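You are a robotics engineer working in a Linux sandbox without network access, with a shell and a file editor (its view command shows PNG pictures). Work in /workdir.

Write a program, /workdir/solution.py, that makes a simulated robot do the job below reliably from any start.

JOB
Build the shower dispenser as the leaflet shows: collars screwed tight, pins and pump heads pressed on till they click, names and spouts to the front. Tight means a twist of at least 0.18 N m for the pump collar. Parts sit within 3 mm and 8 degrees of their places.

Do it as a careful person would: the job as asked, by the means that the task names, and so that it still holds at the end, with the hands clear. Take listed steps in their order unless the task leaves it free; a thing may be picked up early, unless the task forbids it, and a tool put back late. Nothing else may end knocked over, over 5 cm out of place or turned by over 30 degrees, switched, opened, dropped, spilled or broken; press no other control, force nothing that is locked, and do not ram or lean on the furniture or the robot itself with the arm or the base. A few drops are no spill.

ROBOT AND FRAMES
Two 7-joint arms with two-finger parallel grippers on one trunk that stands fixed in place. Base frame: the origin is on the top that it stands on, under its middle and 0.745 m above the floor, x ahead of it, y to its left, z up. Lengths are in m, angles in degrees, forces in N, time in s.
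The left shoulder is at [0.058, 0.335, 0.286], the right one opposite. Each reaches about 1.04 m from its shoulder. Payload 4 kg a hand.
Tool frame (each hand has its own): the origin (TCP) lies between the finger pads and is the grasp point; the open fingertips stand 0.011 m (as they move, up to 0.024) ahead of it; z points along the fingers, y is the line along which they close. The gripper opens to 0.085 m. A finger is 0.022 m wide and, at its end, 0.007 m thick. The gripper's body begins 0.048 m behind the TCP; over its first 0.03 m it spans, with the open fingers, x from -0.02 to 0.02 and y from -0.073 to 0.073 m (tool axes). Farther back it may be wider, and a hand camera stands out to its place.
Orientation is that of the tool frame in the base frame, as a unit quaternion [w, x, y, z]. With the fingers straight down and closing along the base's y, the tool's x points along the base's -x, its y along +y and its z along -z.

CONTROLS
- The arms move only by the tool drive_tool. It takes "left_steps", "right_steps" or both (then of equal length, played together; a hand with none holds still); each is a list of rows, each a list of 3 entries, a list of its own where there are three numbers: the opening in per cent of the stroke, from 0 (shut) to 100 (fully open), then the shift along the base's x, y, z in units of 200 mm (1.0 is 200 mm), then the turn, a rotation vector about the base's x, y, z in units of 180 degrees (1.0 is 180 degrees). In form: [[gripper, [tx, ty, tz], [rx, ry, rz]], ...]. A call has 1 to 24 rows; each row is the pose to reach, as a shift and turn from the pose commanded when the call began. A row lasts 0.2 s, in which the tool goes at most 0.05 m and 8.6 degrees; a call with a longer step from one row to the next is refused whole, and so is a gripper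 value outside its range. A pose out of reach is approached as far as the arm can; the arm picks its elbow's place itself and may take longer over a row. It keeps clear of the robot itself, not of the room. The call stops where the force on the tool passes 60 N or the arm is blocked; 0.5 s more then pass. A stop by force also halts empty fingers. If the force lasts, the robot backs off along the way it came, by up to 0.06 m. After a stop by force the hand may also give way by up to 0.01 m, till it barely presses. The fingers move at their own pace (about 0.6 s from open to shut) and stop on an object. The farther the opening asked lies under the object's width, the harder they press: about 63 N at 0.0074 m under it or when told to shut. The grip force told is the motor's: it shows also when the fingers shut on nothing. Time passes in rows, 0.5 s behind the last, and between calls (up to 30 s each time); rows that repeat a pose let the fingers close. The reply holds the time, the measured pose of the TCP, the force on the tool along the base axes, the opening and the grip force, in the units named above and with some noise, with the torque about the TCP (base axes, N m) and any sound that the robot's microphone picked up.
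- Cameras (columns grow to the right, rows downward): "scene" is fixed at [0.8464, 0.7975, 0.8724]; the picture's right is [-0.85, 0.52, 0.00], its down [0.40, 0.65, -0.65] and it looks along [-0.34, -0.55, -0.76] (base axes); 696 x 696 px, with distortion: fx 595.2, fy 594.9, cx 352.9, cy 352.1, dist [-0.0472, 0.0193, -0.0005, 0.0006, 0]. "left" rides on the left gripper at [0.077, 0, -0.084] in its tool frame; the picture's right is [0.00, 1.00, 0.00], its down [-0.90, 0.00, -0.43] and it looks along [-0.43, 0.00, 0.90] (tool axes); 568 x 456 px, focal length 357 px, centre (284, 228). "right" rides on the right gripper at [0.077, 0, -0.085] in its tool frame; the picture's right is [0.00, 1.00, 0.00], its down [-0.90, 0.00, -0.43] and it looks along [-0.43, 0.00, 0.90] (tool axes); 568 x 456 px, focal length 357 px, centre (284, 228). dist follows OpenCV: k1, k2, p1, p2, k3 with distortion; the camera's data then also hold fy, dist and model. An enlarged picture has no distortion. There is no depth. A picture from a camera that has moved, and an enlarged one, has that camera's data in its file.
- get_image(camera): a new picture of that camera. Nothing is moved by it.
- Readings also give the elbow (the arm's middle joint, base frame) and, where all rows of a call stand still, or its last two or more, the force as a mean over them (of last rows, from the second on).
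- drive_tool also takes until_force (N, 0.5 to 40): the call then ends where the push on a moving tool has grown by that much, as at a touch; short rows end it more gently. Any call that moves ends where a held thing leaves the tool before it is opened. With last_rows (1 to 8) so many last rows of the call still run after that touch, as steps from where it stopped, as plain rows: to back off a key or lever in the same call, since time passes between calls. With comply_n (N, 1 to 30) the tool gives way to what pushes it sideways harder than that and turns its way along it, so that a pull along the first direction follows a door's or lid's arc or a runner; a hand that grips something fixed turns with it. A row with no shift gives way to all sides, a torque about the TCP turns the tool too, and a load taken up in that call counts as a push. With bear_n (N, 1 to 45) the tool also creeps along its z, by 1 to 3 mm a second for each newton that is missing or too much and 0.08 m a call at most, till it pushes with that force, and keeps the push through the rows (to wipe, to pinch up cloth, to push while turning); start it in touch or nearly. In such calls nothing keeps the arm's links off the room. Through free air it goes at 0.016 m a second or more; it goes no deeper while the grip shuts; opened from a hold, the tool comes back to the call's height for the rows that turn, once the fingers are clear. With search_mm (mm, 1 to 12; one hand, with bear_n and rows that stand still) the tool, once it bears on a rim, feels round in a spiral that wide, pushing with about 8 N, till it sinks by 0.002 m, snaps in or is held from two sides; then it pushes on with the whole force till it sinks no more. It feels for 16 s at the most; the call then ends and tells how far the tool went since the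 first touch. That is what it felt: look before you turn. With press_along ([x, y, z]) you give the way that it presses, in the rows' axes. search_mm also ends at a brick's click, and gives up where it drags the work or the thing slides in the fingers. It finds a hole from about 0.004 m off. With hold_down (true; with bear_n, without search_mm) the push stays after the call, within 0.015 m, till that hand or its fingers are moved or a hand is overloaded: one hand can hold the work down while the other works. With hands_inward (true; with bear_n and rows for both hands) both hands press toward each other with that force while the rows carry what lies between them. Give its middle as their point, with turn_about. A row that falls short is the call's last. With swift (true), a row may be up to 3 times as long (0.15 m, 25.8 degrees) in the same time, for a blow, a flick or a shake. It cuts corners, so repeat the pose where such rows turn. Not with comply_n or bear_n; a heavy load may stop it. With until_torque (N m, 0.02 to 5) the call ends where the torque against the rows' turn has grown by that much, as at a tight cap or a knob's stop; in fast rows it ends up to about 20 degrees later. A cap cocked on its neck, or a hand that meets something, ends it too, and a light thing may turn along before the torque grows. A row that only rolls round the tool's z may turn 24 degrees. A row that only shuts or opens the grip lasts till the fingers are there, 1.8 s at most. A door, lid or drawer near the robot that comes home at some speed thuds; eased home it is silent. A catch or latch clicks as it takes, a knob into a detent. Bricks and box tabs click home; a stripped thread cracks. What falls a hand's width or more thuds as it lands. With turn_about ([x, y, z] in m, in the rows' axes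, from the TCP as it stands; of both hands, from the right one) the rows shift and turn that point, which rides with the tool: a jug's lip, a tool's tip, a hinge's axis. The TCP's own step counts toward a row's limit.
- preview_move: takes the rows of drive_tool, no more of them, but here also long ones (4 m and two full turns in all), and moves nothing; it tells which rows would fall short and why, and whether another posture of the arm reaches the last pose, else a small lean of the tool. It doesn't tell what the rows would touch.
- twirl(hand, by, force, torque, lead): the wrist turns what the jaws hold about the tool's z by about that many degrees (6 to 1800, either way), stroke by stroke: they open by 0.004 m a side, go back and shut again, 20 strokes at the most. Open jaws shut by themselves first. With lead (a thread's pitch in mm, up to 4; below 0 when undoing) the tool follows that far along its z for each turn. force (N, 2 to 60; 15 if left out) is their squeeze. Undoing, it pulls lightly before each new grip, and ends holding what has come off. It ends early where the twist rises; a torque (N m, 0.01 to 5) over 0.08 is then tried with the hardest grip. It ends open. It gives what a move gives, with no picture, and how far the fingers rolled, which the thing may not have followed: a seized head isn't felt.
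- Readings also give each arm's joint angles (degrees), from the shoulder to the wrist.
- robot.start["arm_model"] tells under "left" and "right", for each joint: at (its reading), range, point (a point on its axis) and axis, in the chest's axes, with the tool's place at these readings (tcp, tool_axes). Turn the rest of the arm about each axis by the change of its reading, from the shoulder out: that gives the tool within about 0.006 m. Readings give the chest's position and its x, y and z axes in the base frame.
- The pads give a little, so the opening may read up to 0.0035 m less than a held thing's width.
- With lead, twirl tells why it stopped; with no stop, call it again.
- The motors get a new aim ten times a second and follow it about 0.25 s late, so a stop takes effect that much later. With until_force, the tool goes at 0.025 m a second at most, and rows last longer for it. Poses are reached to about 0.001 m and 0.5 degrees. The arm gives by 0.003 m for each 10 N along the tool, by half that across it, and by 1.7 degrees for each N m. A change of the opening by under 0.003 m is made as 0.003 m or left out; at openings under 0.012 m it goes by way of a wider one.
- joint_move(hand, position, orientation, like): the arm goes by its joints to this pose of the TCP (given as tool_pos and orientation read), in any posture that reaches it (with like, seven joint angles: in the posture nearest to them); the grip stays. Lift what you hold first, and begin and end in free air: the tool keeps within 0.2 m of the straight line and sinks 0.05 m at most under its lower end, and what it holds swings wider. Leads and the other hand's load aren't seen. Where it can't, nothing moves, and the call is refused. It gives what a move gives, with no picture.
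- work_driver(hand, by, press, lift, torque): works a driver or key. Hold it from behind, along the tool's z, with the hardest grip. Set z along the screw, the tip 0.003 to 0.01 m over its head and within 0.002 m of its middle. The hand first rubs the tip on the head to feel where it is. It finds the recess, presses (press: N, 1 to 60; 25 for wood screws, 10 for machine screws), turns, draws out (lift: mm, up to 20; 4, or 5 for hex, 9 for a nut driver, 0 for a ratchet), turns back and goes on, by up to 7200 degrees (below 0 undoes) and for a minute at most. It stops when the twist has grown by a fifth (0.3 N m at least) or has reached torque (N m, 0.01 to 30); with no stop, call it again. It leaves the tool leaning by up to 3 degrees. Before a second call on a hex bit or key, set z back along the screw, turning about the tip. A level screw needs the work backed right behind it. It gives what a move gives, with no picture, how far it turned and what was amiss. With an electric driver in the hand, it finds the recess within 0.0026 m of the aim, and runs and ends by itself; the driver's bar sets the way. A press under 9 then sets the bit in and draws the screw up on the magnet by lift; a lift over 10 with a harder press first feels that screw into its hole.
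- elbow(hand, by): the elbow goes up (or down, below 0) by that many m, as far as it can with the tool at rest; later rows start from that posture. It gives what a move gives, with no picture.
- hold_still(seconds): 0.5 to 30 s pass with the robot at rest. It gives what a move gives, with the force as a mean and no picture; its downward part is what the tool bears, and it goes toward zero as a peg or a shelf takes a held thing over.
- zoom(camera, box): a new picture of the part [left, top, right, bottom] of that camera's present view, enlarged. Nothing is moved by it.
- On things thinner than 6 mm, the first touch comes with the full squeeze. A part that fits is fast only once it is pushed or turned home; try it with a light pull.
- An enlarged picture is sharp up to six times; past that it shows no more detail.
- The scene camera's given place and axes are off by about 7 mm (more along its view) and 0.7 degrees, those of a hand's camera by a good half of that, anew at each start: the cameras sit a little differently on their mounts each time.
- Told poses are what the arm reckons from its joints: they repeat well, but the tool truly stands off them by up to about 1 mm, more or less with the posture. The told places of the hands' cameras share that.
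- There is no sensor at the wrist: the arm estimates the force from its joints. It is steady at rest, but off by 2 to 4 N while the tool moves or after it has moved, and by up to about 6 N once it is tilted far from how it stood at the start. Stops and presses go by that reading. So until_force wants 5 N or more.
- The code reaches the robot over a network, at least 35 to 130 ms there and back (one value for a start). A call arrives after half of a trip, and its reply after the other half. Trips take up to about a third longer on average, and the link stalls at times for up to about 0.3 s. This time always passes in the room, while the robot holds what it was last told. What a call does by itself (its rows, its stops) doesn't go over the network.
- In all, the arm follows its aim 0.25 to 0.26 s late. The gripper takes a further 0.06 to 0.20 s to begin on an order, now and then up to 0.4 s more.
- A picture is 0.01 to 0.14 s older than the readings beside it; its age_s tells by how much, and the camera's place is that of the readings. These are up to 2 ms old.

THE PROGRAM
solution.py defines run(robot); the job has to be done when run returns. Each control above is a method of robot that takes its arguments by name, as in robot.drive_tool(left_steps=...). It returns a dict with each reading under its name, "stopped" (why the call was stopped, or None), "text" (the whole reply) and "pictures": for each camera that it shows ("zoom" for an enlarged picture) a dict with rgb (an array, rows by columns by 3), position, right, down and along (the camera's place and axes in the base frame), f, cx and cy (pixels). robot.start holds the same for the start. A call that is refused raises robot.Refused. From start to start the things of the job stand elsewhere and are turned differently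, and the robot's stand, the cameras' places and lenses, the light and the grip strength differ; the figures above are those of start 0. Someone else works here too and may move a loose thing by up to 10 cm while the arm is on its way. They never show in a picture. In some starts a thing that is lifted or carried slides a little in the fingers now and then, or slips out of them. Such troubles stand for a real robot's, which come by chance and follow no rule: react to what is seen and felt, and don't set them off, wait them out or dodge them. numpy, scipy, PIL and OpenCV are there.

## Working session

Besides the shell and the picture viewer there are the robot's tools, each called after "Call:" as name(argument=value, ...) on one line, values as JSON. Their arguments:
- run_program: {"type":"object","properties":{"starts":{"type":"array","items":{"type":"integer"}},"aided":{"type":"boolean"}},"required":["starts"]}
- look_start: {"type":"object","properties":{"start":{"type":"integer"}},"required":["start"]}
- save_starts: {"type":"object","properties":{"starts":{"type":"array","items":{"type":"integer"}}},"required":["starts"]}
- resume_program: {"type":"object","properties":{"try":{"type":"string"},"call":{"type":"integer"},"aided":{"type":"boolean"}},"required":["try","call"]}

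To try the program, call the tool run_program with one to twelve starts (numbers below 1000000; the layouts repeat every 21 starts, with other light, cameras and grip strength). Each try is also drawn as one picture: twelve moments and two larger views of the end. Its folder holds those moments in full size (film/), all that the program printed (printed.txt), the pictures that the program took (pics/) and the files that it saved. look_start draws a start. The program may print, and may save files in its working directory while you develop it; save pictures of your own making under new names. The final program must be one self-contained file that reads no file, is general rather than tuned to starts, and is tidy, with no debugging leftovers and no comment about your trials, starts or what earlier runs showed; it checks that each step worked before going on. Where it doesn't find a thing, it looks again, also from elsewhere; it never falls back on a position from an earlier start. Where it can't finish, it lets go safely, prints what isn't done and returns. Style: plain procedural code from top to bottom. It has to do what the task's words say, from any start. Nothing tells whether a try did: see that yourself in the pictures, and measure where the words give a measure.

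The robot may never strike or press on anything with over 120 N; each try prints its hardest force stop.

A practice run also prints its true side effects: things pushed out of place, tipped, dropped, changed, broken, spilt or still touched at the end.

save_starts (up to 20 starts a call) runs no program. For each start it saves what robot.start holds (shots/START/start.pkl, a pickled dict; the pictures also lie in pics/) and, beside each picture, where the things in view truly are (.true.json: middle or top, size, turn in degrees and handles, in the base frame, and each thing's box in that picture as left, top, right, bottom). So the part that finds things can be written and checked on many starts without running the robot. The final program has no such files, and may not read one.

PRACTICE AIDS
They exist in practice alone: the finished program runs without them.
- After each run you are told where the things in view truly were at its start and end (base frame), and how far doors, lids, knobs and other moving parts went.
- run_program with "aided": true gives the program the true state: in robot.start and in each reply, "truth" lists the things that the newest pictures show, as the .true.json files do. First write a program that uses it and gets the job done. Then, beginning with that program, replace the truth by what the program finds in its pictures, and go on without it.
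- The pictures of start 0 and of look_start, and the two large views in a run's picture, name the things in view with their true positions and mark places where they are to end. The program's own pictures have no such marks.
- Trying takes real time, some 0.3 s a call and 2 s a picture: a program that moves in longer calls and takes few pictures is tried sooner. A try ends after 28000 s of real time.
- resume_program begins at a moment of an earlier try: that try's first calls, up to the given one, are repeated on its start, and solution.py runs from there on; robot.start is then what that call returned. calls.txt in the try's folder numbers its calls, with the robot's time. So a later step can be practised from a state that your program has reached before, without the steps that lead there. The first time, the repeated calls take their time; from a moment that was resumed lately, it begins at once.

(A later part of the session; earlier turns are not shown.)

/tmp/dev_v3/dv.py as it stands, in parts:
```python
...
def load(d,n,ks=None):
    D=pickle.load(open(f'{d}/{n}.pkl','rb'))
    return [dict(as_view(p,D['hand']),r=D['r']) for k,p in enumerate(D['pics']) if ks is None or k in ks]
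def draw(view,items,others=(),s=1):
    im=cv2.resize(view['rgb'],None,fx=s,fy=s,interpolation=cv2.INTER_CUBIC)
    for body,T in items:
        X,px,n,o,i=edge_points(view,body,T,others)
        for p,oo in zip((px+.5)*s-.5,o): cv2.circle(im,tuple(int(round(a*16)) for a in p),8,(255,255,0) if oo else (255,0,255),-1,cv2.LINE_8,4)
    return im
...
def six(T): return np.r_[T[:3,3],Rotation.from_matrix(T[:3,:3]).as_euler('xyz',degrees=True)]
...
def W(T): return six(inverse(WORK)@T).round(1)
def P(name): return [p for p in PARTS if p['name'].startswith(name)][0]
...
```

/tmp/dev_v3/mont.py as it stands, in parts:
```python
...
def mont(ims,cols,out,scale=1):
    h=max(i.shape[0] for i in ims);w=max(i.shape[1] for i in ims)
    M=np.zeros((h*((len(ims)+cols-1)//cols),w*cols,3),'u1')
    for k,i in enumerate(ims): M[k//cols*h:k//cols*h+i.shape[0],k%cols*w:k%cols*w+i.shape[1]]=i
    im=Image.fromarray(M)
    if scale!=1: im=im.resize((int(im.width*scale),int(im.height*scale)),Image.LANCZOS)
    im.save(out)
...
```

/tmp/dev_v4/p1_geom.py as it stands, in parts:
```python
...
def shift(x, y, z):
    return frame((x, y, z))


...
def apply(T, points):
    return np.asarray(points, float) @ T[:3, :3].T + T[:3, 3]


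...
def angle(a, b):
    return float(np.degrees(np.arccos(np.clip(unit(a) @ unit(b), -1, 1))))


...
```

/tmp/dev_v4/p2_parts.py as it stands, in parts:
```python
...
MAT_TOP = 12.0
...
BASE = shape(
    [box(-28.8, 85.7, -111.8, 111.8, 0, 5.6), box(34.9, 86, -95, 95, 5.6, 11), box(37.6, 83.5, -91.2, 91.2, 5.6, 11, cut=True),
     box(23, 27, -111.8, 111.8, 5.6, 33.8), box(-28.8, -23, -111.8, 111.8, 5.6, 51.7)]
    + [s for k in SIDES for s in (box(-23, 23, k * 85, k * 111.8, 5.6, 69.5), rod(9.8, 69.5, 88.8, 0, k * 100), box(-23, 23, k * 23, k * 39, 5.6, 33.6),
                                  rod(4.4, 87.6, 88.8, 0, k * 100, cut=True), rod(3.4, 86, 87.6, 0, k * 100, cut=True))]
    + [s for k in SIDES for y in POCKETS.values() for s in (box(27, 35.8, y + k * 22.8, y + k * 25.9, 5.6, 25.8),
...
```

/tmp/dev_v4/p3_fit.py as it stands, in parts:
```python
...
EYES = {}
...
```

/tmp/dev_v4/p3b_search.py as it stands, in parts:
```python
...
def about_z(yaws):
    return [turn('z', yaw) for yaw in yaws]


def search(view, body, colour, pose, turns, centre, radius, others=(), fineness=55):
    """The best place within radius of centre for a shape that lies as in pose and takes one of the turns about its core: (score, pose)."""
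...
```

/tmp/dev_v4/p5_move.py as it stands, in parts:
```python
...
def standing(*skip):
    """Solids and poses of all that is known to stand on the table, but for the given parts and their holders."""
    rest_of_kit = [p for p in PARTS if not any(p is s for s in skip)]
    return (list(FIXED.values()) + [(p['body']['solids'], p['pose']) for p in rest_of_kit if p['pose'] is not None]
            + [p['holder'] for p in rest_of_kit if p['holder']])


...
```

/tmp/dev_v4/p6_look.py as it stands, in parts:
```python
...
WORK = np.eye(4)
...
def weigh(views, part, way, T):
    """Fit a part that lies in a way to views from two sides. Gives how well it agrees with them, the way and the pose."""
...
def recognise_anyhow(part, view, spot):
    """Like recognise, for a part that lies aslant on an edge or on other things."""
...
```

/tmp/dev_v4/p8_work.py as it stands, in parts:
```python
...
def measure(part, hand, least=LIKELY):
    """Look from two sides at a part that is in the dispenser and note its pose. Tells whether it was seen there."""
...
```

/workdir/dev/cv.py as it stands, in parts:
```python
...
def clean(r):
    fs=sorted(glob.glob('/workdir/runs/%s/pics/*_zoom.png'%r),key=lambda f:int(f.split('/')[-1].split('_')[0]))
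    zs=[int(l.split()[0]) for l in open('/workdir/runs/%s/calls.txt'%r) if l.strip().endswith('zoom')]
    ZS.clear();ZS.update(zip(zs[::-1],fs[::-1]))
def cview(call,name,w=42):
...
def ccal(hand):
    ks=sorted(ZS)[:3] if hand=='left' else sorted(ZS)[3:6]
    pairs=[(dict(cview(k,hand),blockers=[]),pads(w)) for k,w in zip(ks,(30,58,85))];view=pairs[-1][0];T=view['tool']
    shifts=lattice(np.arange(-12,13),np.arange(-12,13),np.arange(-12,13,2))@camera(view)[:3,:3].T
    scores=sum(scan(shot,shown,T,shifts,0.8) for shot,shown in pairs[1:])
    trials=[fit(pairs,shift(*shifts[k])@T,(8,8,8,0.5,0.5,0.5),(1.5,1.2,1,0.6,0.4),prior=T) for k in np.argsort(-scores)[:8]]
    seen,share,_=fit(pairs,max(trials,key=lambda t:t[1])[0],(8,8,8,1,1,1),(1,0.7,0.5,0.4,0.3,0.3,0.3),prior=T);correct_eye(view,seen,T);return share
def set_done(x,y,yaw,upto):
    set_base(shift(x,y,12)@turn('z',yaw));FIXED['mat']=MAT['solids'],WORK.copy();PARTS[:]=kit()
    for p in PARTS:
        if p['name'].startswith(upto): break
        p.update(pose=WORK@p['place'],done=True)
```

```bash
cd /workdir; cat dev/p5_move.py
```

```text
# ---------------------------------------------------------------- what stands where

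FIXED = {}
PARTS = []
CLOUDS = {}
TABLE = [box(-1500, 1500, -1500, 1500, -100, 0)], np.eye(4)
BEHIND_TRUNK = [box(-1000, -20, -28, 28, 0, 1200)], np.eye(4)


def standing(*skip):
    """Solids and poses of all that is known to stand on the table, but for the given parts and their holders."""
    rest_of_kit = [p for p in PARTS if not any(p is s for s in skip)]
    return (list(FIXED.values()) + [(p['body']['solids'], p['pose']) for p in rest_of_kit if p['pose'] is not None]
            + [p['holder'] for p in rest_of_kit if p['holder']])


def support(point, margin=0.0):
    """The height of the mat or the table under a point, with the mat taken as wider by a margin."""
    mat, (x, y, _) = MAT['solids'][0], apply(inverse(FIXED['mat'][1]), point)
    return MAT_TOP if mat['lo'][0] - margin < x < mat['hi'][0] + margin and abs(y) < mat['hi'][1] + margin else 0.0


def arm_points(hand, q):
    """Points along the upper arm, the forearm and the wrist for rows of joint angles."""
    T, points, _ = forward(hand, q)
    knots = [points[:, 1], points[:, 3], points[:, 5], T[:, :3, 3] - 200 * T[:, :3, 2]]
    spans = (np.linspace(0.35, 1, 7), np.linspace(0.1, 1, 8), np.linspace(0.3, 1, 3))
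    return np.concatenate([a + k * (b - a) for a, b, span in zip(knots, knots[1:], spans) for k in span])


def arm_solids(hand):
    links = [box(x - 45, x + 45, y - 45, y + 45, z - 45, z + 45) for x, y, z in arm_points(hand, joints(hand))]
    return [(links, np.eye(4)), (HAND + fingers(width(hand)), tool(hand))]


def robot_feet():
    return [(TRUNK, np.eye(4))] + [([rod(48, 0, 330, *arm['shoulder'][:2])], np.eye(4)) for arm in ARMS.values()]


def surroundings(part=None):
    """All that a hand has to keep clear of while it holds or grips the part, but for the other arm."""
    return standing(part) + ([part['holder']] if part and part['holder'] else []) + [TABLE, BEHIND_TRUNK] + robot_feet()


def obstacles(hand, part=None):
    return surroundings(part) + arm_solids(HANDS[hand == 'left'])


def hand_cloud(opening):
    """Points on the gripper in the tool frame, each with the room that it needs."""
    key = round(opening * 2) / 2
    if key not in CLOUDS:
        solids = fingers(key)
        tips = [s for s in solids if s['hi'][2] > fingertip(key) - 10]
        groups = (skin(tips, 3.5), 0), (skin([s for s in solids if s['hi'][2] < fingertip(key) - 10], 8), 2), (skin(HAND, 12), 6)
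        CLOUDS[key] = np.vstack([np.column_stack([points, np.full(len(points), need)]) for points, need in groups])
    return CLOUDS[key]


def clearance(cloud, world, enough=25.0):
    """The least room between points, each with its need, and the solids of the world; enough at the most."""
    least, low, high = enough, (cloud[:, :3] - cloud[:, 3:]).min(0), (cloud[:, :3] + cloud[:, 3:]).max(0)
    for solids, T in world:
        hull = bounds(solids)
        reach = apply(T, corners(hull))
        if (reach.min(0) > high + least).any() or (reach.max(0) < low - least).any():
            continue
        near = cloud[cloud[:, 2] - cloud[:, 3] < reach[:, 2].max() + least]
        local = apply(inverse(T), near[:, :3])
        close = -depth_in(hull, local) - near[:, 3] < least
        if close.any():
            least = min(least, *((-depth_in(s, local[close]) - near[close, 3]).min() for s in solids if not s['cut']))
    return float(least)


def distances(points, world):
    """How far each point is from the nearest solid of the world, or 50 mm at the most."""
    least = np.full(len(points), 50.0)
    for solids, T in world:
        local = apply(inverse(T), points)
        if depth_in(bounds(solids), local).max() > -50:
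            least = np.min([least] + [-depth_in(s, local) for s in solids if not s['cut']], 0)
    return least


def part_cloud(part, step=6):
    points = skin(part['body']['solids'], step)
    return np.column_stack([points, np.zeros(len(points))])


def placed(cloud, poses):
    return np.vstack([np.column_stack([apply(T, cloud[:, :3]), cloud[:, 3]]) for T in poses])


def arm_cloud(hand, q):
    points = arm_points(hand, q)
    return np.column_stack([points, np.full(len(points), 60)])


# ---------------------------------------------------------------- moving

def drive(hand, poses, **options):
    """Lead the tool through the poses, one a row. Gives why it was stopped, or None."""
    arm = ARMS[hand]
    for row in range(0, len(poses), 24):
        aim, chunk = arm['aim'], poses[row:row + 24]
        rows = [[float(np.clip(arm['opening'] / STROKE * 100, 0, 100)), ((T[:3, 3] - aim[:3, 3]) / 200).tolist(),
                 (rotvec(T[:3, :3] @ aim[:3, :3].T) / np.pi).tolist()] for T in chunk]
        stopped = command('drive_tool', **{hand + '_steps': rows}, **options)['stopped']
        arm['aim'] = tool(hand) if stopped else chunk[-1]
        if stopped:
            return stopped
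    return None


def glide(hand, T, pace=35.0, **options):
    """Go straight to T, by pace mm a row."""
    start = ARMS[hand]['aim']
    far, turned = gap(start, T)
    count = int(max(far / pace, turned / 7)) + 1
    return drive(hand, [between(start, T, (k + 1) / count) for k in range(count)], **options)


def set_opening(hand, opening):
    ARMS[hand]['opening'] = float(np.clip(opening, 0, STROKE))
    drive(hand, [ARMS[hand]['aim']])


def open_to(hand, opening):
    if abs(opening - ARMS[hand]['opening']) > 2:
        set_opening(hand, opening)


def joint_path(a, b):
    return a + np.linspace(0, 1, int(np.abs(b - a).max() / 3) + 4)[:, None] * (b - a)


def stages(hand, a, b):
    """Postures that part the way from a to b so that the arm keeps to it: it would not where a way bows, sinks or sways a load."""
    poses = forward(hand, joint_path(a, b))[0]
    places, ups, shares = poses[:, :3, 3], poses[:, 2, :3], np.linspace(0, 1, len(poses))[:, None]
    bow = np.linalg.norm(places - places[0] - shares * (places[-1] - places[0]), axis=1).max()
    arc = np.radians(angle(ups[0], ups[-1]) + 0.1)
    sway = max(map(angle, ups, np.sin(arc - shares * arc) * ups[0] + np.sin(shares * arc) * ups[-1]))
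    if bow > 140 or places[:, 2].min() < places[[0, -1], 2].min() - 30 or sway > 4 and STATE['reply'][hand + '_gripper_force'] > 5:
        return stages(hand, a, (a + b) / 2) + stages(hand, (a + b) / 2, b)
    return [b]


def swing(hand, goal, halvings=2):
    """Go by the joints to the posture goal, in halves where the way is refused. Gives why it was stopped, or None."""
    for q in stages(hand, joints(hand), goal):
        T = forward(hand, q)[0][0]
        x, y, z, w = Rotation.from_matrix(T[:3, :3]).as_quat()
        try:
            stopped = command('joint_move', hand=hand, position=(T[:3, 3] / 1000).tolist(), orientation=[w, x, y, z], like=q.tolist())['stopped']
            ARMS[hand]['aim'] = tool(hand) if stopped else T
            STATE['bumps'] += 'blocked' in str(stopped)
        except STATE['robot'].Refused:
            stopped = (swing(hand, (q + joints(hand)) / 2, halvings - 1) or swing(hand, q, halvings - 1)) if halvings else 'refused'
        if stopped:
            return stopped
    return None


def lifted(hand, q, level):
    """The posture like q with the tool at the level, drawn in toward the shoulder as far as its reach asks."""
    arm, T = ARMS[hand], forward(hand, q)[0][0]
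    if level < T[2, 3] + 1:
        return q
    goal = raised(T, level - T[2, 3])
    wrist = goal[:3, 3] - arm['lengths'][2] * goal[:3, 2] - arm['shoulder']
    spare = np.sqrt(max((arm['lengths'][:2].sum() - 10) ** 2 - wrist[2] ** 2, 0)) - np.linalg.norm(wrist[:2])
    goal[:2, 3] += min(spare, 0) * unit(wrist[:2])
    for share in (0.33, 0.67, 1):
        q = settle(hand, np.atleast_2d(q), between(T, goal, share), 2)[0]
    return q


def way_room(hand, a, b, cloud, world):
    """The least room on the way by the joints from posture a to posture b."""
    path = joint_path(a, b)
    if room(hand, b) < min(room(hand, a), 1) - 0.1:
        return -100.0
    least = clearance(arm_cloud(hand, path), world)
    return least if least < 0 else min(least, clearance(placed(cloud, forward(hand, path)[0]), world))


def route(hand, start, ends, cloud, world, levels):
    """The postures over the start and over one of the ends between which the arm can swing; None if there are none."""
    best, found = 2.0, None
    for (up, down), end in itertools.product(levels, ends):
        a, b = lifted(hand, start, up), lifted(hand, end, down)
        least = way_room(hand, a, b, cloud, world)
        if least > best and min(way_room(hand, start, a, cloud, world), way_room(hand, b, end, cloud, world)) > -6:
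            best, found = least, (a, b)
            if least > 16:
                break
    return found


def ways_out(hand, cloud, world):
    """Roomy postures near the present one, on the way to which the arm gets no nearer to what cramps it."""
    def rooms(q):
        points = np.vstack([arm_cloud(hand, q), placed(cloud, forward(hand, q)[0])])
        return np.array([clearance(points, [thing], 20.0) for thing in world])

    start, chance = joints(hand), np.random.default_rng(0)
    least = np.minimum(rooms(start), 6) - 3
    for spread in np.linspace(8, 35, 400):
        q = start + chance.normal(0, spread, 7)
        if room(hand, q) > 10 and way_room(hand, q, q, cloud, world) > 15 and (rooms(joint_path(start, q)) > least).all():
            yield q


def travel(hand, T, part=None):
    """Bring the tool to T over all that is known, with the part that it holds. Tells whether it got there."""
    world, start = obstacles(hand, part), joints(hand)
    cloud = hand_cloud(width(hand))[::3]
    if part:
        cloud = np.vstack([cloud, placed(part_cloud(part, 8), [part['grip']])])
    far, turned = gap(tool(hand), T)
    if far < 90 and turned < 25:
        end = settle(hand, start[None], T)[0]
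        if room(hand, end) > 8 and way_room(hand, start, end, cloud, world) > (2 if far < 25 else 6):
            return not glide(hand, T)
    ends, costs = postures(hand, T)
    ends = ends[np.argsort(costs + np.abs(ends - start).max(1) / 150)]
    ends = [q for q in ends[:12] if clearance(arm_cloud(hand, q), world) > 0][:4]
    levels = [(z, z) for z in (0, 110, 145) * bool(part) + (180, 220, 270, 330, 400, 480)] + [(220, 0), (0, 220), (400, 0), (0, 400)]
    for q in itertools.chain([start], itertools.islice(ways_out(hand, cloud, world), 6)) if ends else ():
        over = route(hand, q, ends, cloud, world, levels)
        if over:
            stopped = (q is not start and swing(hand, q) or over[0] is not q and glide(hand, forward(hand, over[0])[0][0])
                       or swing(hand, over[1]) or gap(ARMS[hand]['aim'], T)[0] > 0.5 and glide(hand, T))
            return not stopped
    return False


def park(hand):
    """Take an arm up and aside, out of the other arm's way and of the scene camera's view."""
    shoulder = ARMS[hand]['shoulder']
    T = shift(shoulder[0], shoulder[1], 430) @ turn('z', 70 * np.sign(shoulder[1])) @ shift(340, 0, 0) @ turn('z', 180) @ DOWN
    return gap(tool(hand), T)[0] < 5 or travel(hand, T)
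```

```bash
cd /workdir; cat > dev/ms.py <<'E'
"""ms.py RUN...: scores of measure by kind"""
import sys,glob,re,numpy as np,collections
S=collections.defaultdict(list)
for r in sys.argv[1:]:
  for f in sorted(glob.glob('/workdir/runs/%s_start*/log.txt'%r)):
    part=None;snaps=[]
    for l in open(f):
        if '=====' in l: part=l.split('=====')[1].strip()
        m=re.search(r'snap \w+ #(\d+)',l)
        if m: snaps.append(int(m[1]))
        m=re.search(r'measured (W\[.*\]|None) ([-0-9.]+)',l)
        if m:
            kind=[k for k in('pump','collar','head','pin','plate','bar','grid','trough','bottle') if k in part][0]
            S[kind].append((float(m[2]),f.split('/')[-2],part,snaps[-3:],m[1]))
for k,v in S.items():
    v.sort();print(k,len(v),np.percentile([x[0] for x in v],[0,2,5,10,25,50,90]).round(2))
    for x in v[:7]: print('    %.2f'%x[0],*x[1:])
E
python dev/ms.py 027 030 032; grep -h "look_in_hand" runs/03[02]_*/log.txt | grep -c False;  grep -h "look_in_hand" runs/03[02]_*/log.txt | wc -l; grep -h " press " runs/03[02]_*/log.txt | wc -l; grep -h "push_home" runs/0{27,30,32}_*/log.txt | awk '{print $5,$7}' | sort | uniq -c
```

```text
trough 33 [0.97 0.97 0.98 0.98 0.98 0.99 0.99]
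    0.97 027_start61 drip trough [132, 133, 134] W[  61.5    0.9    9.5    0.2    2.  -179.8]
    0.98 027_start66 drip trough [130, 131, 132] W[59.8  0.1  6.1 -0.1  0.6 -0.3]
    0.98 032_start77 drip trough [109, 110, 111] W[60.2  0.9  6.  -0.1 -0.1 -0.3]
    0.98 030_start72 drip trough [108, 109, 110] W[ 60.8   0.2   6.   -0.7  -0.3 179.8]
    0.98 030_start75 drip trough [43, 44, 45] W[ 59.8   0.3   6.9  -0.    0.2 179.9]
    0.98 027_start64 drip trough [74, 75, 76] W[59.6 -0.3  6.  -0.1 -0.1 -0.1]
    0.98 032_start76 drip trough [117, 118, 119] W[ 59.5   0.    4.7   0.   -1.6 179.7]
grid 31 [0.89 0.91 0.92 0.93 0.95 0.96 0.97]
    0.89 030_start68 drip grid [46, 47, 48] W[ 59.6  -2.6  11.8  -0.4   1.  179.7]
    0.91 032_start84 drip grid [229, 230, 231] W[59.9 -2.  10.4 -0.6 -1.8  0.2]
    0.93 032_start76 drip grid [125, 126, 127] W[ 60.5   0.5   9.6   0.1   0.5 179.6]
    0.93 027_start64 drip grid [90, 91, 92] W[59.6 -1.9  9.4 -0.3  0.2  0.3]
    0.93 032_start78 drip grid [55, 56, 57] W[61.3 -0.6  9.9  0.2  0.2  0.2]
    0.93 032_start87 drip grid [50, 51, 52] W[60.6 -1.5 10.5 -0.8 -0.9  0.2]
    0.95 030_start67 drip grid [53, 54, 55] W[ 60.8   0.3   8.1  -0.4   0.9 179.8]
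plate 99 [0.71 0.82 0.83 0.86 0.89 0.92 0.95]
    0.71 032_start80 green name plate [182, 183, 184] W[  30.2  -64.    44.3 -172.4    4.7    0.5]
    0.80 032_start80 green name plate [174, 175, 176] W[  30.   -63.7   44.8 -169.4    1.8    0. ]
    0.82 032_start80 green name plate [207, 208, 209] W[ 30.1 -63.1  13.8  -0.5   0.6  -0.5]
    0.82 027_start62 orange name plate [62, 63, 64] W[29.8  0.6 12.4  0.4  0.1  0.2]
    0.83 032_start80 green name plate [186, 187, 188] W[  30.2  -62.9   43.8 -174.8    5.7    0.1]
    0.84 032_start80 green name plate [178, 179, 180] W[  30.   -64.6   43.5 -172.     4.5    0.5]
    0.84 032_start84 green name plate [237, 238, 239] W[ 29.9 -62.4  13.   -0.4   0.4  -0. ]
bottle 93 [0.87 0.9  0.92 0.92 0.93 0.94 0.96]
    0.87 032_start84 green bottle [261, 262, 263] W[ -0.  -61.2   6.1   0.4  -0.3   0. ]
    0.90 032_start78 green bottle [87, 88, 89] W[ -0.9 -61.4   6.2   0.3  -0.2  90.6]
    0.90 032_start86 green bottle [87, 88, 89] W[  0.1 -63.3   5.4  -0.   -0.   89.2]
    0.91 032_start87 orange bottle [91, 92, 93] W[ 0.7 -0.7  6.2  0.  -0.2  0.4]
    0.91 030_start100 green bottle [97, 98, 99] W[ -0.5 -61.2   5.6  -0.1  -0.1  89.9]
    0.92 027_start66 green bottle [170, 171, 172] W[ -0.5 -60.4   5.4   0.7   0.1   1. ]
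    0.92 032_start80 green bottle [231, 232, 233] W[ -0.2 -62.4   6.2  -0.    0.1  -0. ]
bar 30 [0.87 0.91 0.95 0.96 0.97 0.98 0.98]
    0.87 032_start77 locking bar [173, 174, 175] W[ 0.3 -0.7 89.1  0.6  3.5 -0. ]
    0.94 027_start60 locking bar [174, 175, 176] W[ 0.1 -1.2 88.5  0.4  0.1  0. ]
    0.95 030_start100 locking bar [121, 122, 123] W[ -0.2   0.6  88.2   0.   -3.5 179.6]
    0.96 032_start76 locking bar [187, 188, 189] W[   0.6    0.5   88.1    0.3    0.2 -179.6]
    0.96 032_start86 locking bar [135, 136, 137] W[  1.1  -0.4  88.7  -0.1   1.  179.8]
    0.96 032_start84 locking bar [285, 286, 287] W[ 0.2  0.7 88.  -0.1  1.2 -0.2]
    0.97 030_start67 locking bar [120, 121, 122] W[  -0.4    1.2   88.5    0.4   -2.3 -180. ]
pin 116 [0.84 0.87 0.92 0.93 0.97 0.98 1.  ]
    0.84 027_start66 second pin [221, 222, 223] W[ -1.1 102.8  97.6  -1.3  -0.3  -0. ]
    0.86 030_start74 second pin [140, 141, 142] W[  0.5  99.7 100.1   0.3   0.4  -0.1]
    0.86 030_start67 second pin [150, 151, 152] W[ -2.3 104.1 103.6  -4.2  -4.9  -0. ]
    0.87 027_start100 second pin [129, 130, 131] W[  0.2 100.4  99.7  -1.2   0.4  -0.1]
    0.92 027_start65 second pin [132, 133, 134] W[ -0.2 101.  101.9  -1.7   0.4   0.3]
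    0.92 032_start78 second pin [133, 134, 135] W[ -0.   99.9 100.3   0.9   0.    0.2]
    0.92 030_start70 first pin [156, 157, 158] W[  0.8 -99.9 100.9   1.5   0.5   0.2]
pump 90 [0.86 0.89 0.9  0.91 0.92 0.94 0.96]
    0.86 032_start81 pump of the orange bottle [179, 180, 181] W[  0.7   0.7 112.3  -0.1   0.8  -0. ]
    0.88 032_start81 pump of the blue bottle [188, 189, 190] W[  1.5  63.  112.1  -0.2   0.6  -0.3]
    0.89 032_start84 pump of the orange bottle [323, 324, 325] W[  1.1  -1.3 111.4   0.3   0.2  -0.1]
    0.89 027_start60 pump of the orange bottle [206, 207, 208] W[  1.8   0.6 112.4   0.   -0.1  -0.1]
    0.89 027_start63 pump of the orange bottle [161, 162, 163] W[  1.5   0.6 110.3  -0.7   0.2   0.2]
    0.90 027_start65 pump of the green bottle [146, 147, 148] W[ -0.2 -63.1 111.4   0.1   0.1   0.1]
    0.90 030_start68 pump of the green bottle [131, 132, 133] W[ -0.2 -63.2 110.9   0.   -0.    0. ]
collar 181 [0.77 0.81 0.82 0.83 0.85 0.86 0.91]
    0.77 030_start71 collar of the orange bottle [251, 252, 253] W[  1.   -0.5 100.8   0.9   0.4   0.5]
    0.80 032_start87 collar of the green bottle [161, 162, 163] W[ -0.1 -61.9  95.    0.8  -0.3   0.4]
    0.81 030_start61 collar of the orange bottle [252, 253, 254] W[  0.7  -0.4 101.8   0.3  -0.3   0.1]
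    0.81 030_start61 collar of the blue bottle [267, 268, 269] W[-0.5 61.9 95.6  0.2  1.4 -0.3]
    0.81 030_start100 collar of the orange bottle [196, 197, 198] W[ 0.1  0.3 96.8  0.3  0.8 -0.3]
    0.81 027_start100 collar of the orange bottle [182, 183, 184] W[-0.2  0.  96.3  0.3  0.8 -0. ]
    0.82 032_start78 collar of the orange bottle [189, 190, 191] W[ 0.3 -0.2 96.5  0.2  0.3  1. ]
head 99 [0.41 0.74 0.83 0.89 0.91 0.93 0.96]
    0.41 027_start100 head of the blue bottle [223, 224, 225] W[  3.4  62.7 128.8  -0.5   1.4  -0.3]
    0.51 027_start100 head of the blue bottle [220, 221, 222] W[  9.9  62.8 138.    0.6  -1.2  -0.6]
    0.75 027_start61 head of the blue bottle [329, 330, 331] W[  7.3  66.4 131.4  -1.3   3.8   3.5]
    0.75 027_start61 head of the blue bottle [326, 327, 328] W[  6.   66.9 130.2   1.    1.3   3.3]
    0.80 030_start69 head of the green bottle [222, 223, 224] W[ -0.4 -62.5 133.5   0.2  -0.7  -1.2]
    0.84 027_start61 head of the orange bottle [302, 303, 304] W[  1.   -0.6 137.2  -2.9   4.7  -0.8]
    0.87 032_start76 head of the blue bottle [326, 327, 328] W[ -0.4  62.2 132.6   0.3   0.7   0.3]
0
496
20
     24 14 False
      1 14 True
     10 50 False
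    119 50 True
     27 52 True
```

```bash
cd /workdir; cat > /tmp/c2.py <<'E'
exec(open('/workdir/dev/cv.py').read())
clean('036_start208');print(ccal('left'),six(EYES['left']),ccal('right'))
set_done(420,88,-45,'second');
v=cview(440,'left')
best=max((search(v,BASE,'paper',shift(0,0,MAT_TOP),about_z(range(-55,-30,2)),np.array([440.,70]),60),),key=first);print(best[0],six(best[1]))
E
python /tmp/c2.py; python - <<'E'
import json,glob
fs=sorted(glob.glob('/workdir/runs/036_start208/pics/*_zoom.json'));print(json.load(open(fs[110])))
E
```

```text
0.9351670367173853 [-3.52 -3.19  2.44  0.37 -0.15  0.05] 0.9232014496023055
0.692000150680542 [419.78  99.92  12.     0.     0.   -45.  ]
{'position': [0.5851, 0.0322, 0.1596], 'right': [0.7049, -0.7094, -0.0008], 'down': [-0.6405, -0.6369, 0.4291], 'along': [-0.3049, -0.302, -0.9033], 'f': 357.0, 'cx': 284.0, 'cy': 228.0, 'age_s': 0.034}
```

```bash
cd /workdir; cat > /tmp/c2.py <<'E'
exec(open('/workdir/dev/cv.py').read())
clean('036_start208');print(ccal('left'),six(EYES['left']),ccal('right'))
set_done(419.8,99.9,-45,'second');p=P('second')
ims=[]
for ks in ((411,412,415),(423,424,427),(440,441,444),(457,458,461),(471,472,475),(507,508,511),(536,537,540),(564,565,568)):
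    it=iter(ks);snap=lambda *a:cview(next(it),'left',20);step_aside=lambda *a:True
    p['pose']=WORK@p['place'];t=time.time();print(ks,measure(p,'left'),time.time()-t)
    vs=[cview(k,'left',20) for k in ks[1:]];v=vs[0];ims.append(draw(v,[(p['body'],p['pose'])],standing(p)))
    t=time.time();s,w,T=recognise_anyhow(p,v,apply(WORK,[0,100,102]));print('  anyhow',s,W(T),angle(T[:3,2],[0,0,1]),time.time()-t)
    s,w,T=weigh(vs,p,w,T);print('  weigh',s,W(T))
    ims.append(draw(v,[(p['body'],T)],standing(p)))
mont(ims,4,scale=.8)
E
python /tmp/c2.py
```

```text
0.9351670367173853 [-3.52 -3.19  2.44  0.37 -0.15  0.05] 0.9232014496023055
measured None 0.0
(411, 412, 415) False 0.9376430511474609Traceback (most recent call last):
  File "/tmp/c2.py", line 9, in <module>
    t=time.time();s,w,T=recognise_anyhow(p,v,apply(WORK,[0,100,102]));print('  anyhow',s,W(T),angle(T[:3,2],[0,0,1]),time.time()-t)
                                                                                         ~^^^
  File "<string>", line 74, in W
ValueError: matmul: Input operand 1 does not have enough dimensions (has 0, gufunc core with signature (n?,k),(k,m?)->(n?,m?) requires 1)
```

View /workdir/m.png

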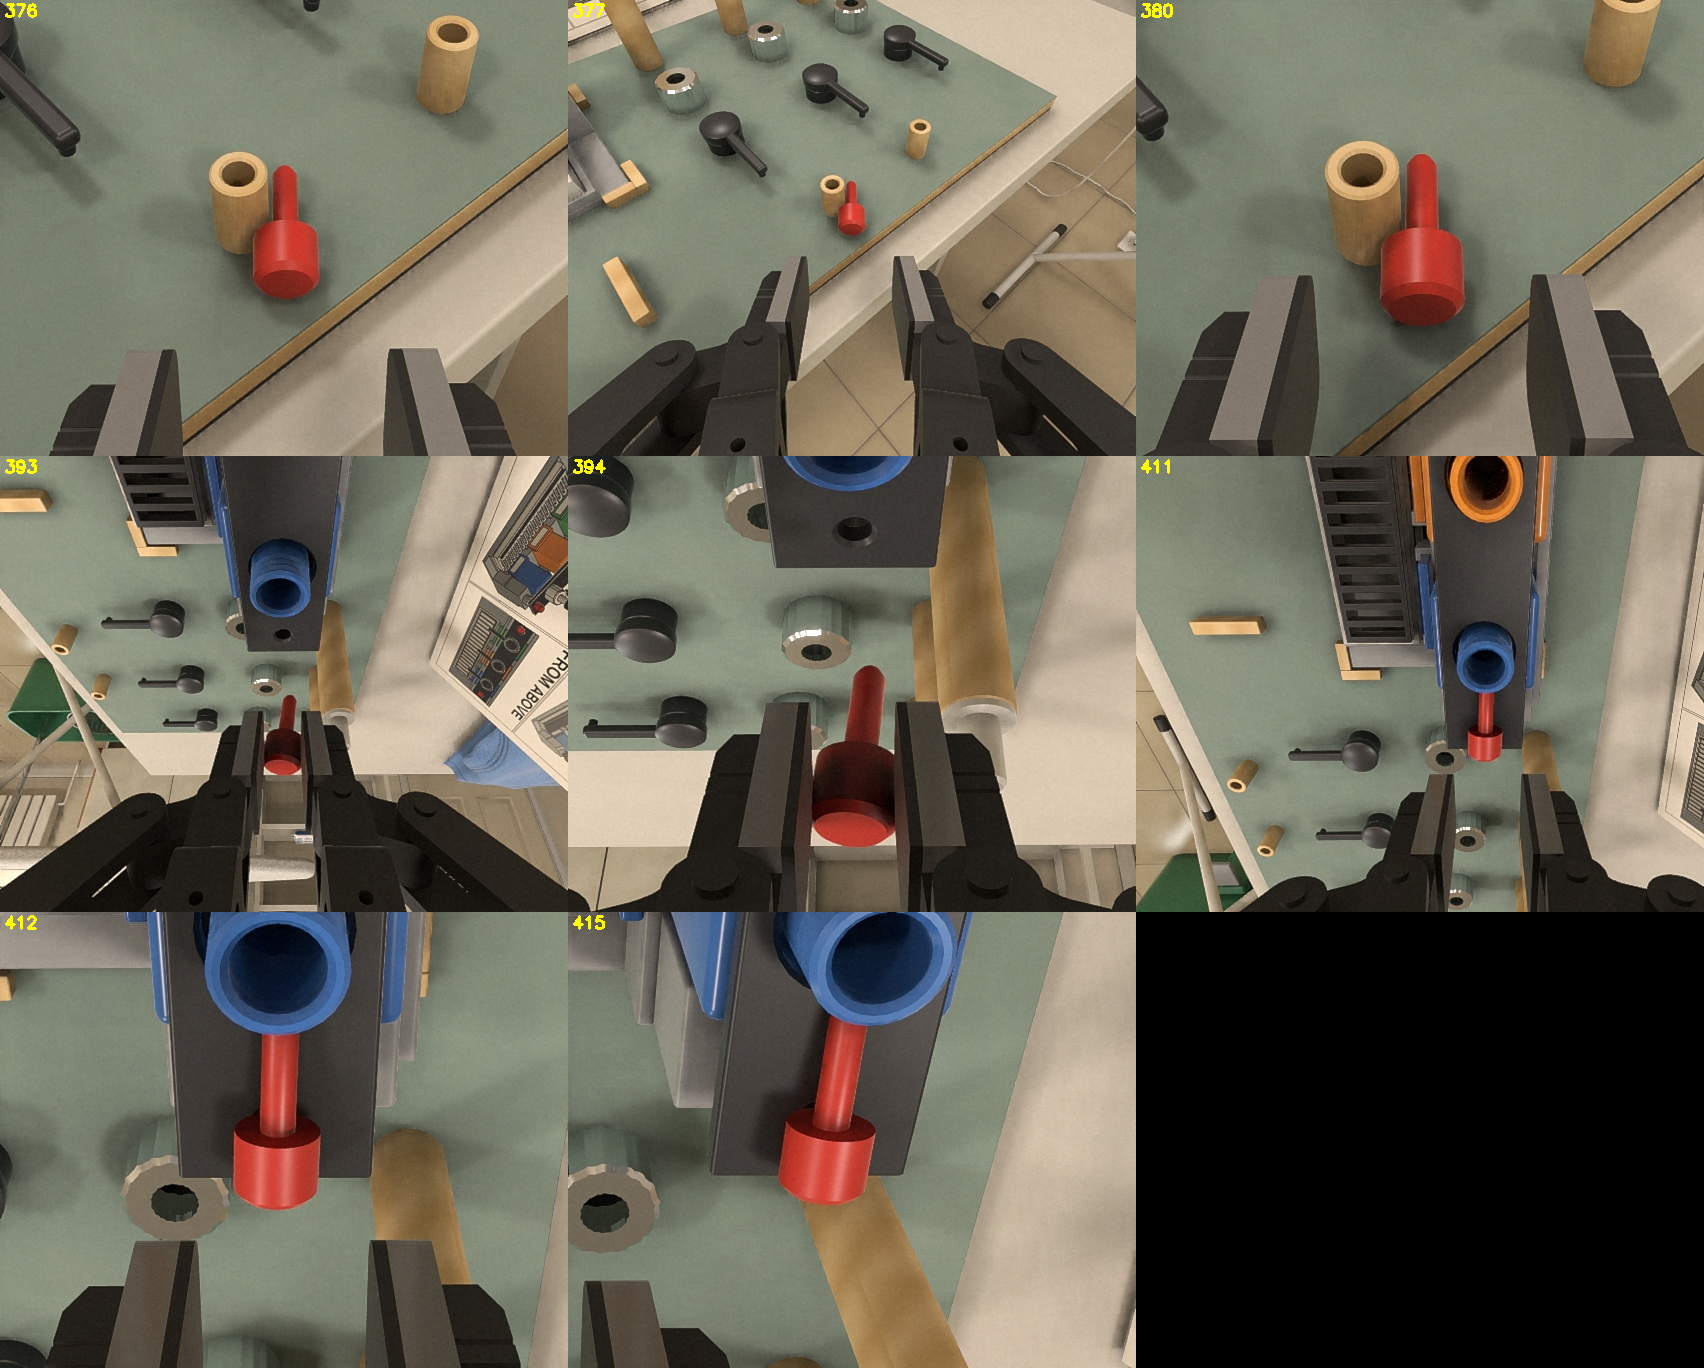

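```bash
cd /workdir; sed -i 's/set_done(419.8,99.9/set_done(420.3,88.3/' /tmp/c2.py; python /tmp/c2.py
```

```text
0.9351670367173853 [-3.52 -3.19  2.44  0.37 -0.15  0.05] 0.9232014496023055
measured [ 3.2 94.1 90.4  0.3  0.7  0.2] 0.6015818362587595
(411, 412, 415) True 0.9118978977203369
  anyhow 0.9000816646103676 [ 2.8 86.5 98.7 -0.4 82.3 87.3] 82.33295898563819 2.0676491260528564
  weigh 0.5967911491297315 [ 2.9 90.6 92.6 -0.9 81.5 86.3]
measured [  1.9 101.4  96.3   0.5   1.    0. ] 0.5975144029842574
(423, 424, 427) True 1.1595566272735596
  anyhow 0.8630778431069546 [  1.5  96.6 102.3   2.9  80.6  90.8] 80.76624176243429 1.980510950088501
  weigh 0.8445751360954747 [  1.4  96.3 101.8   3.6  80.8  91.3]
measured [ 10.1 100.9 105.8  -0.4  -0.8  -0.3] 0.595042899135722
(440, 441, 444) True 1.0762763023376465
  anyhow 0.8177998208253567 [   3.4   96.2  106.6 -154.8   52.6  -57.7] 123.42851137082842 2.853417158126831
  weigh 0.7814893865501462 [   2.5   96.1  104.8 -154.6   52.8  -57.6]
measured [  1.5 101.7  92.5   0.6  -0.7   0. ] 0.6114023934655393
(457, 458, 461) True 1.0717980861663818
  anyhow 0.827060607591805 [  1.3  95.5 102.5   3.5  79.3  73.6] 79.31722195788814 3.295297622680664
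  weigh 0.769592553953977 [  0.8  96.  100.9   4.7  80.8  75.1]
measured [  3.4 102.4  92.8   0.5   1.2   0.2] 0.6411691240123731
(471, 472, 475) True 1.116224765777588
  anyhow 0.8732777178923526 [  0.3  95.4 102.3   5.8  80.6  76.5] 80.6576547538629 2.161623954772949
  weigh 0.8483463135953362 [  0.7  96.  100.6   4.7  80.4  75.4]
measured [-1.5 98.6 94.8 -1.   0.3 -0. ] 0.6982750475713665
(507, 508, 511) True 1.212677001953125
  anyhow 0.888832919052497 [  -5.1   92.7  102.8  174.2   88.4 -126.2] 91.51839327022988 2.295912981033325
  weigh 0.8796188390973969 [  -5.1   92.5  103.   174.6   88.7 -125.8]
measured [-1.1 99.2 94.7  1.3 -1.9 -0.2] 0.7411446658125687
(536, 537, 540) True 1.1641523838043213
  anyhow 0.89324432517712 [ -5.3  92.5 102.5 -37.3  89.5  22.2] 89.64377149293604 2.28731632232666
  weigh 0.8769397238269299 [ -5.2  92.5 102.3 -47.5  89.3  12.1]
measured [-2.7 99.5 94.5  0.2 -2.2 -0.3] 0.7057304751269365
(564, 565, 568) True 1.1648480892181396
  anyhow 0.8952404832293446 [ -6.   92.6 102.5 -33.   89.4  26.8] 89.56217993750187 2.406855821609497
  weigh 0.8803219916147536 [ -6.1  92.5 103.1 -50.9  89.6   8.9]
```

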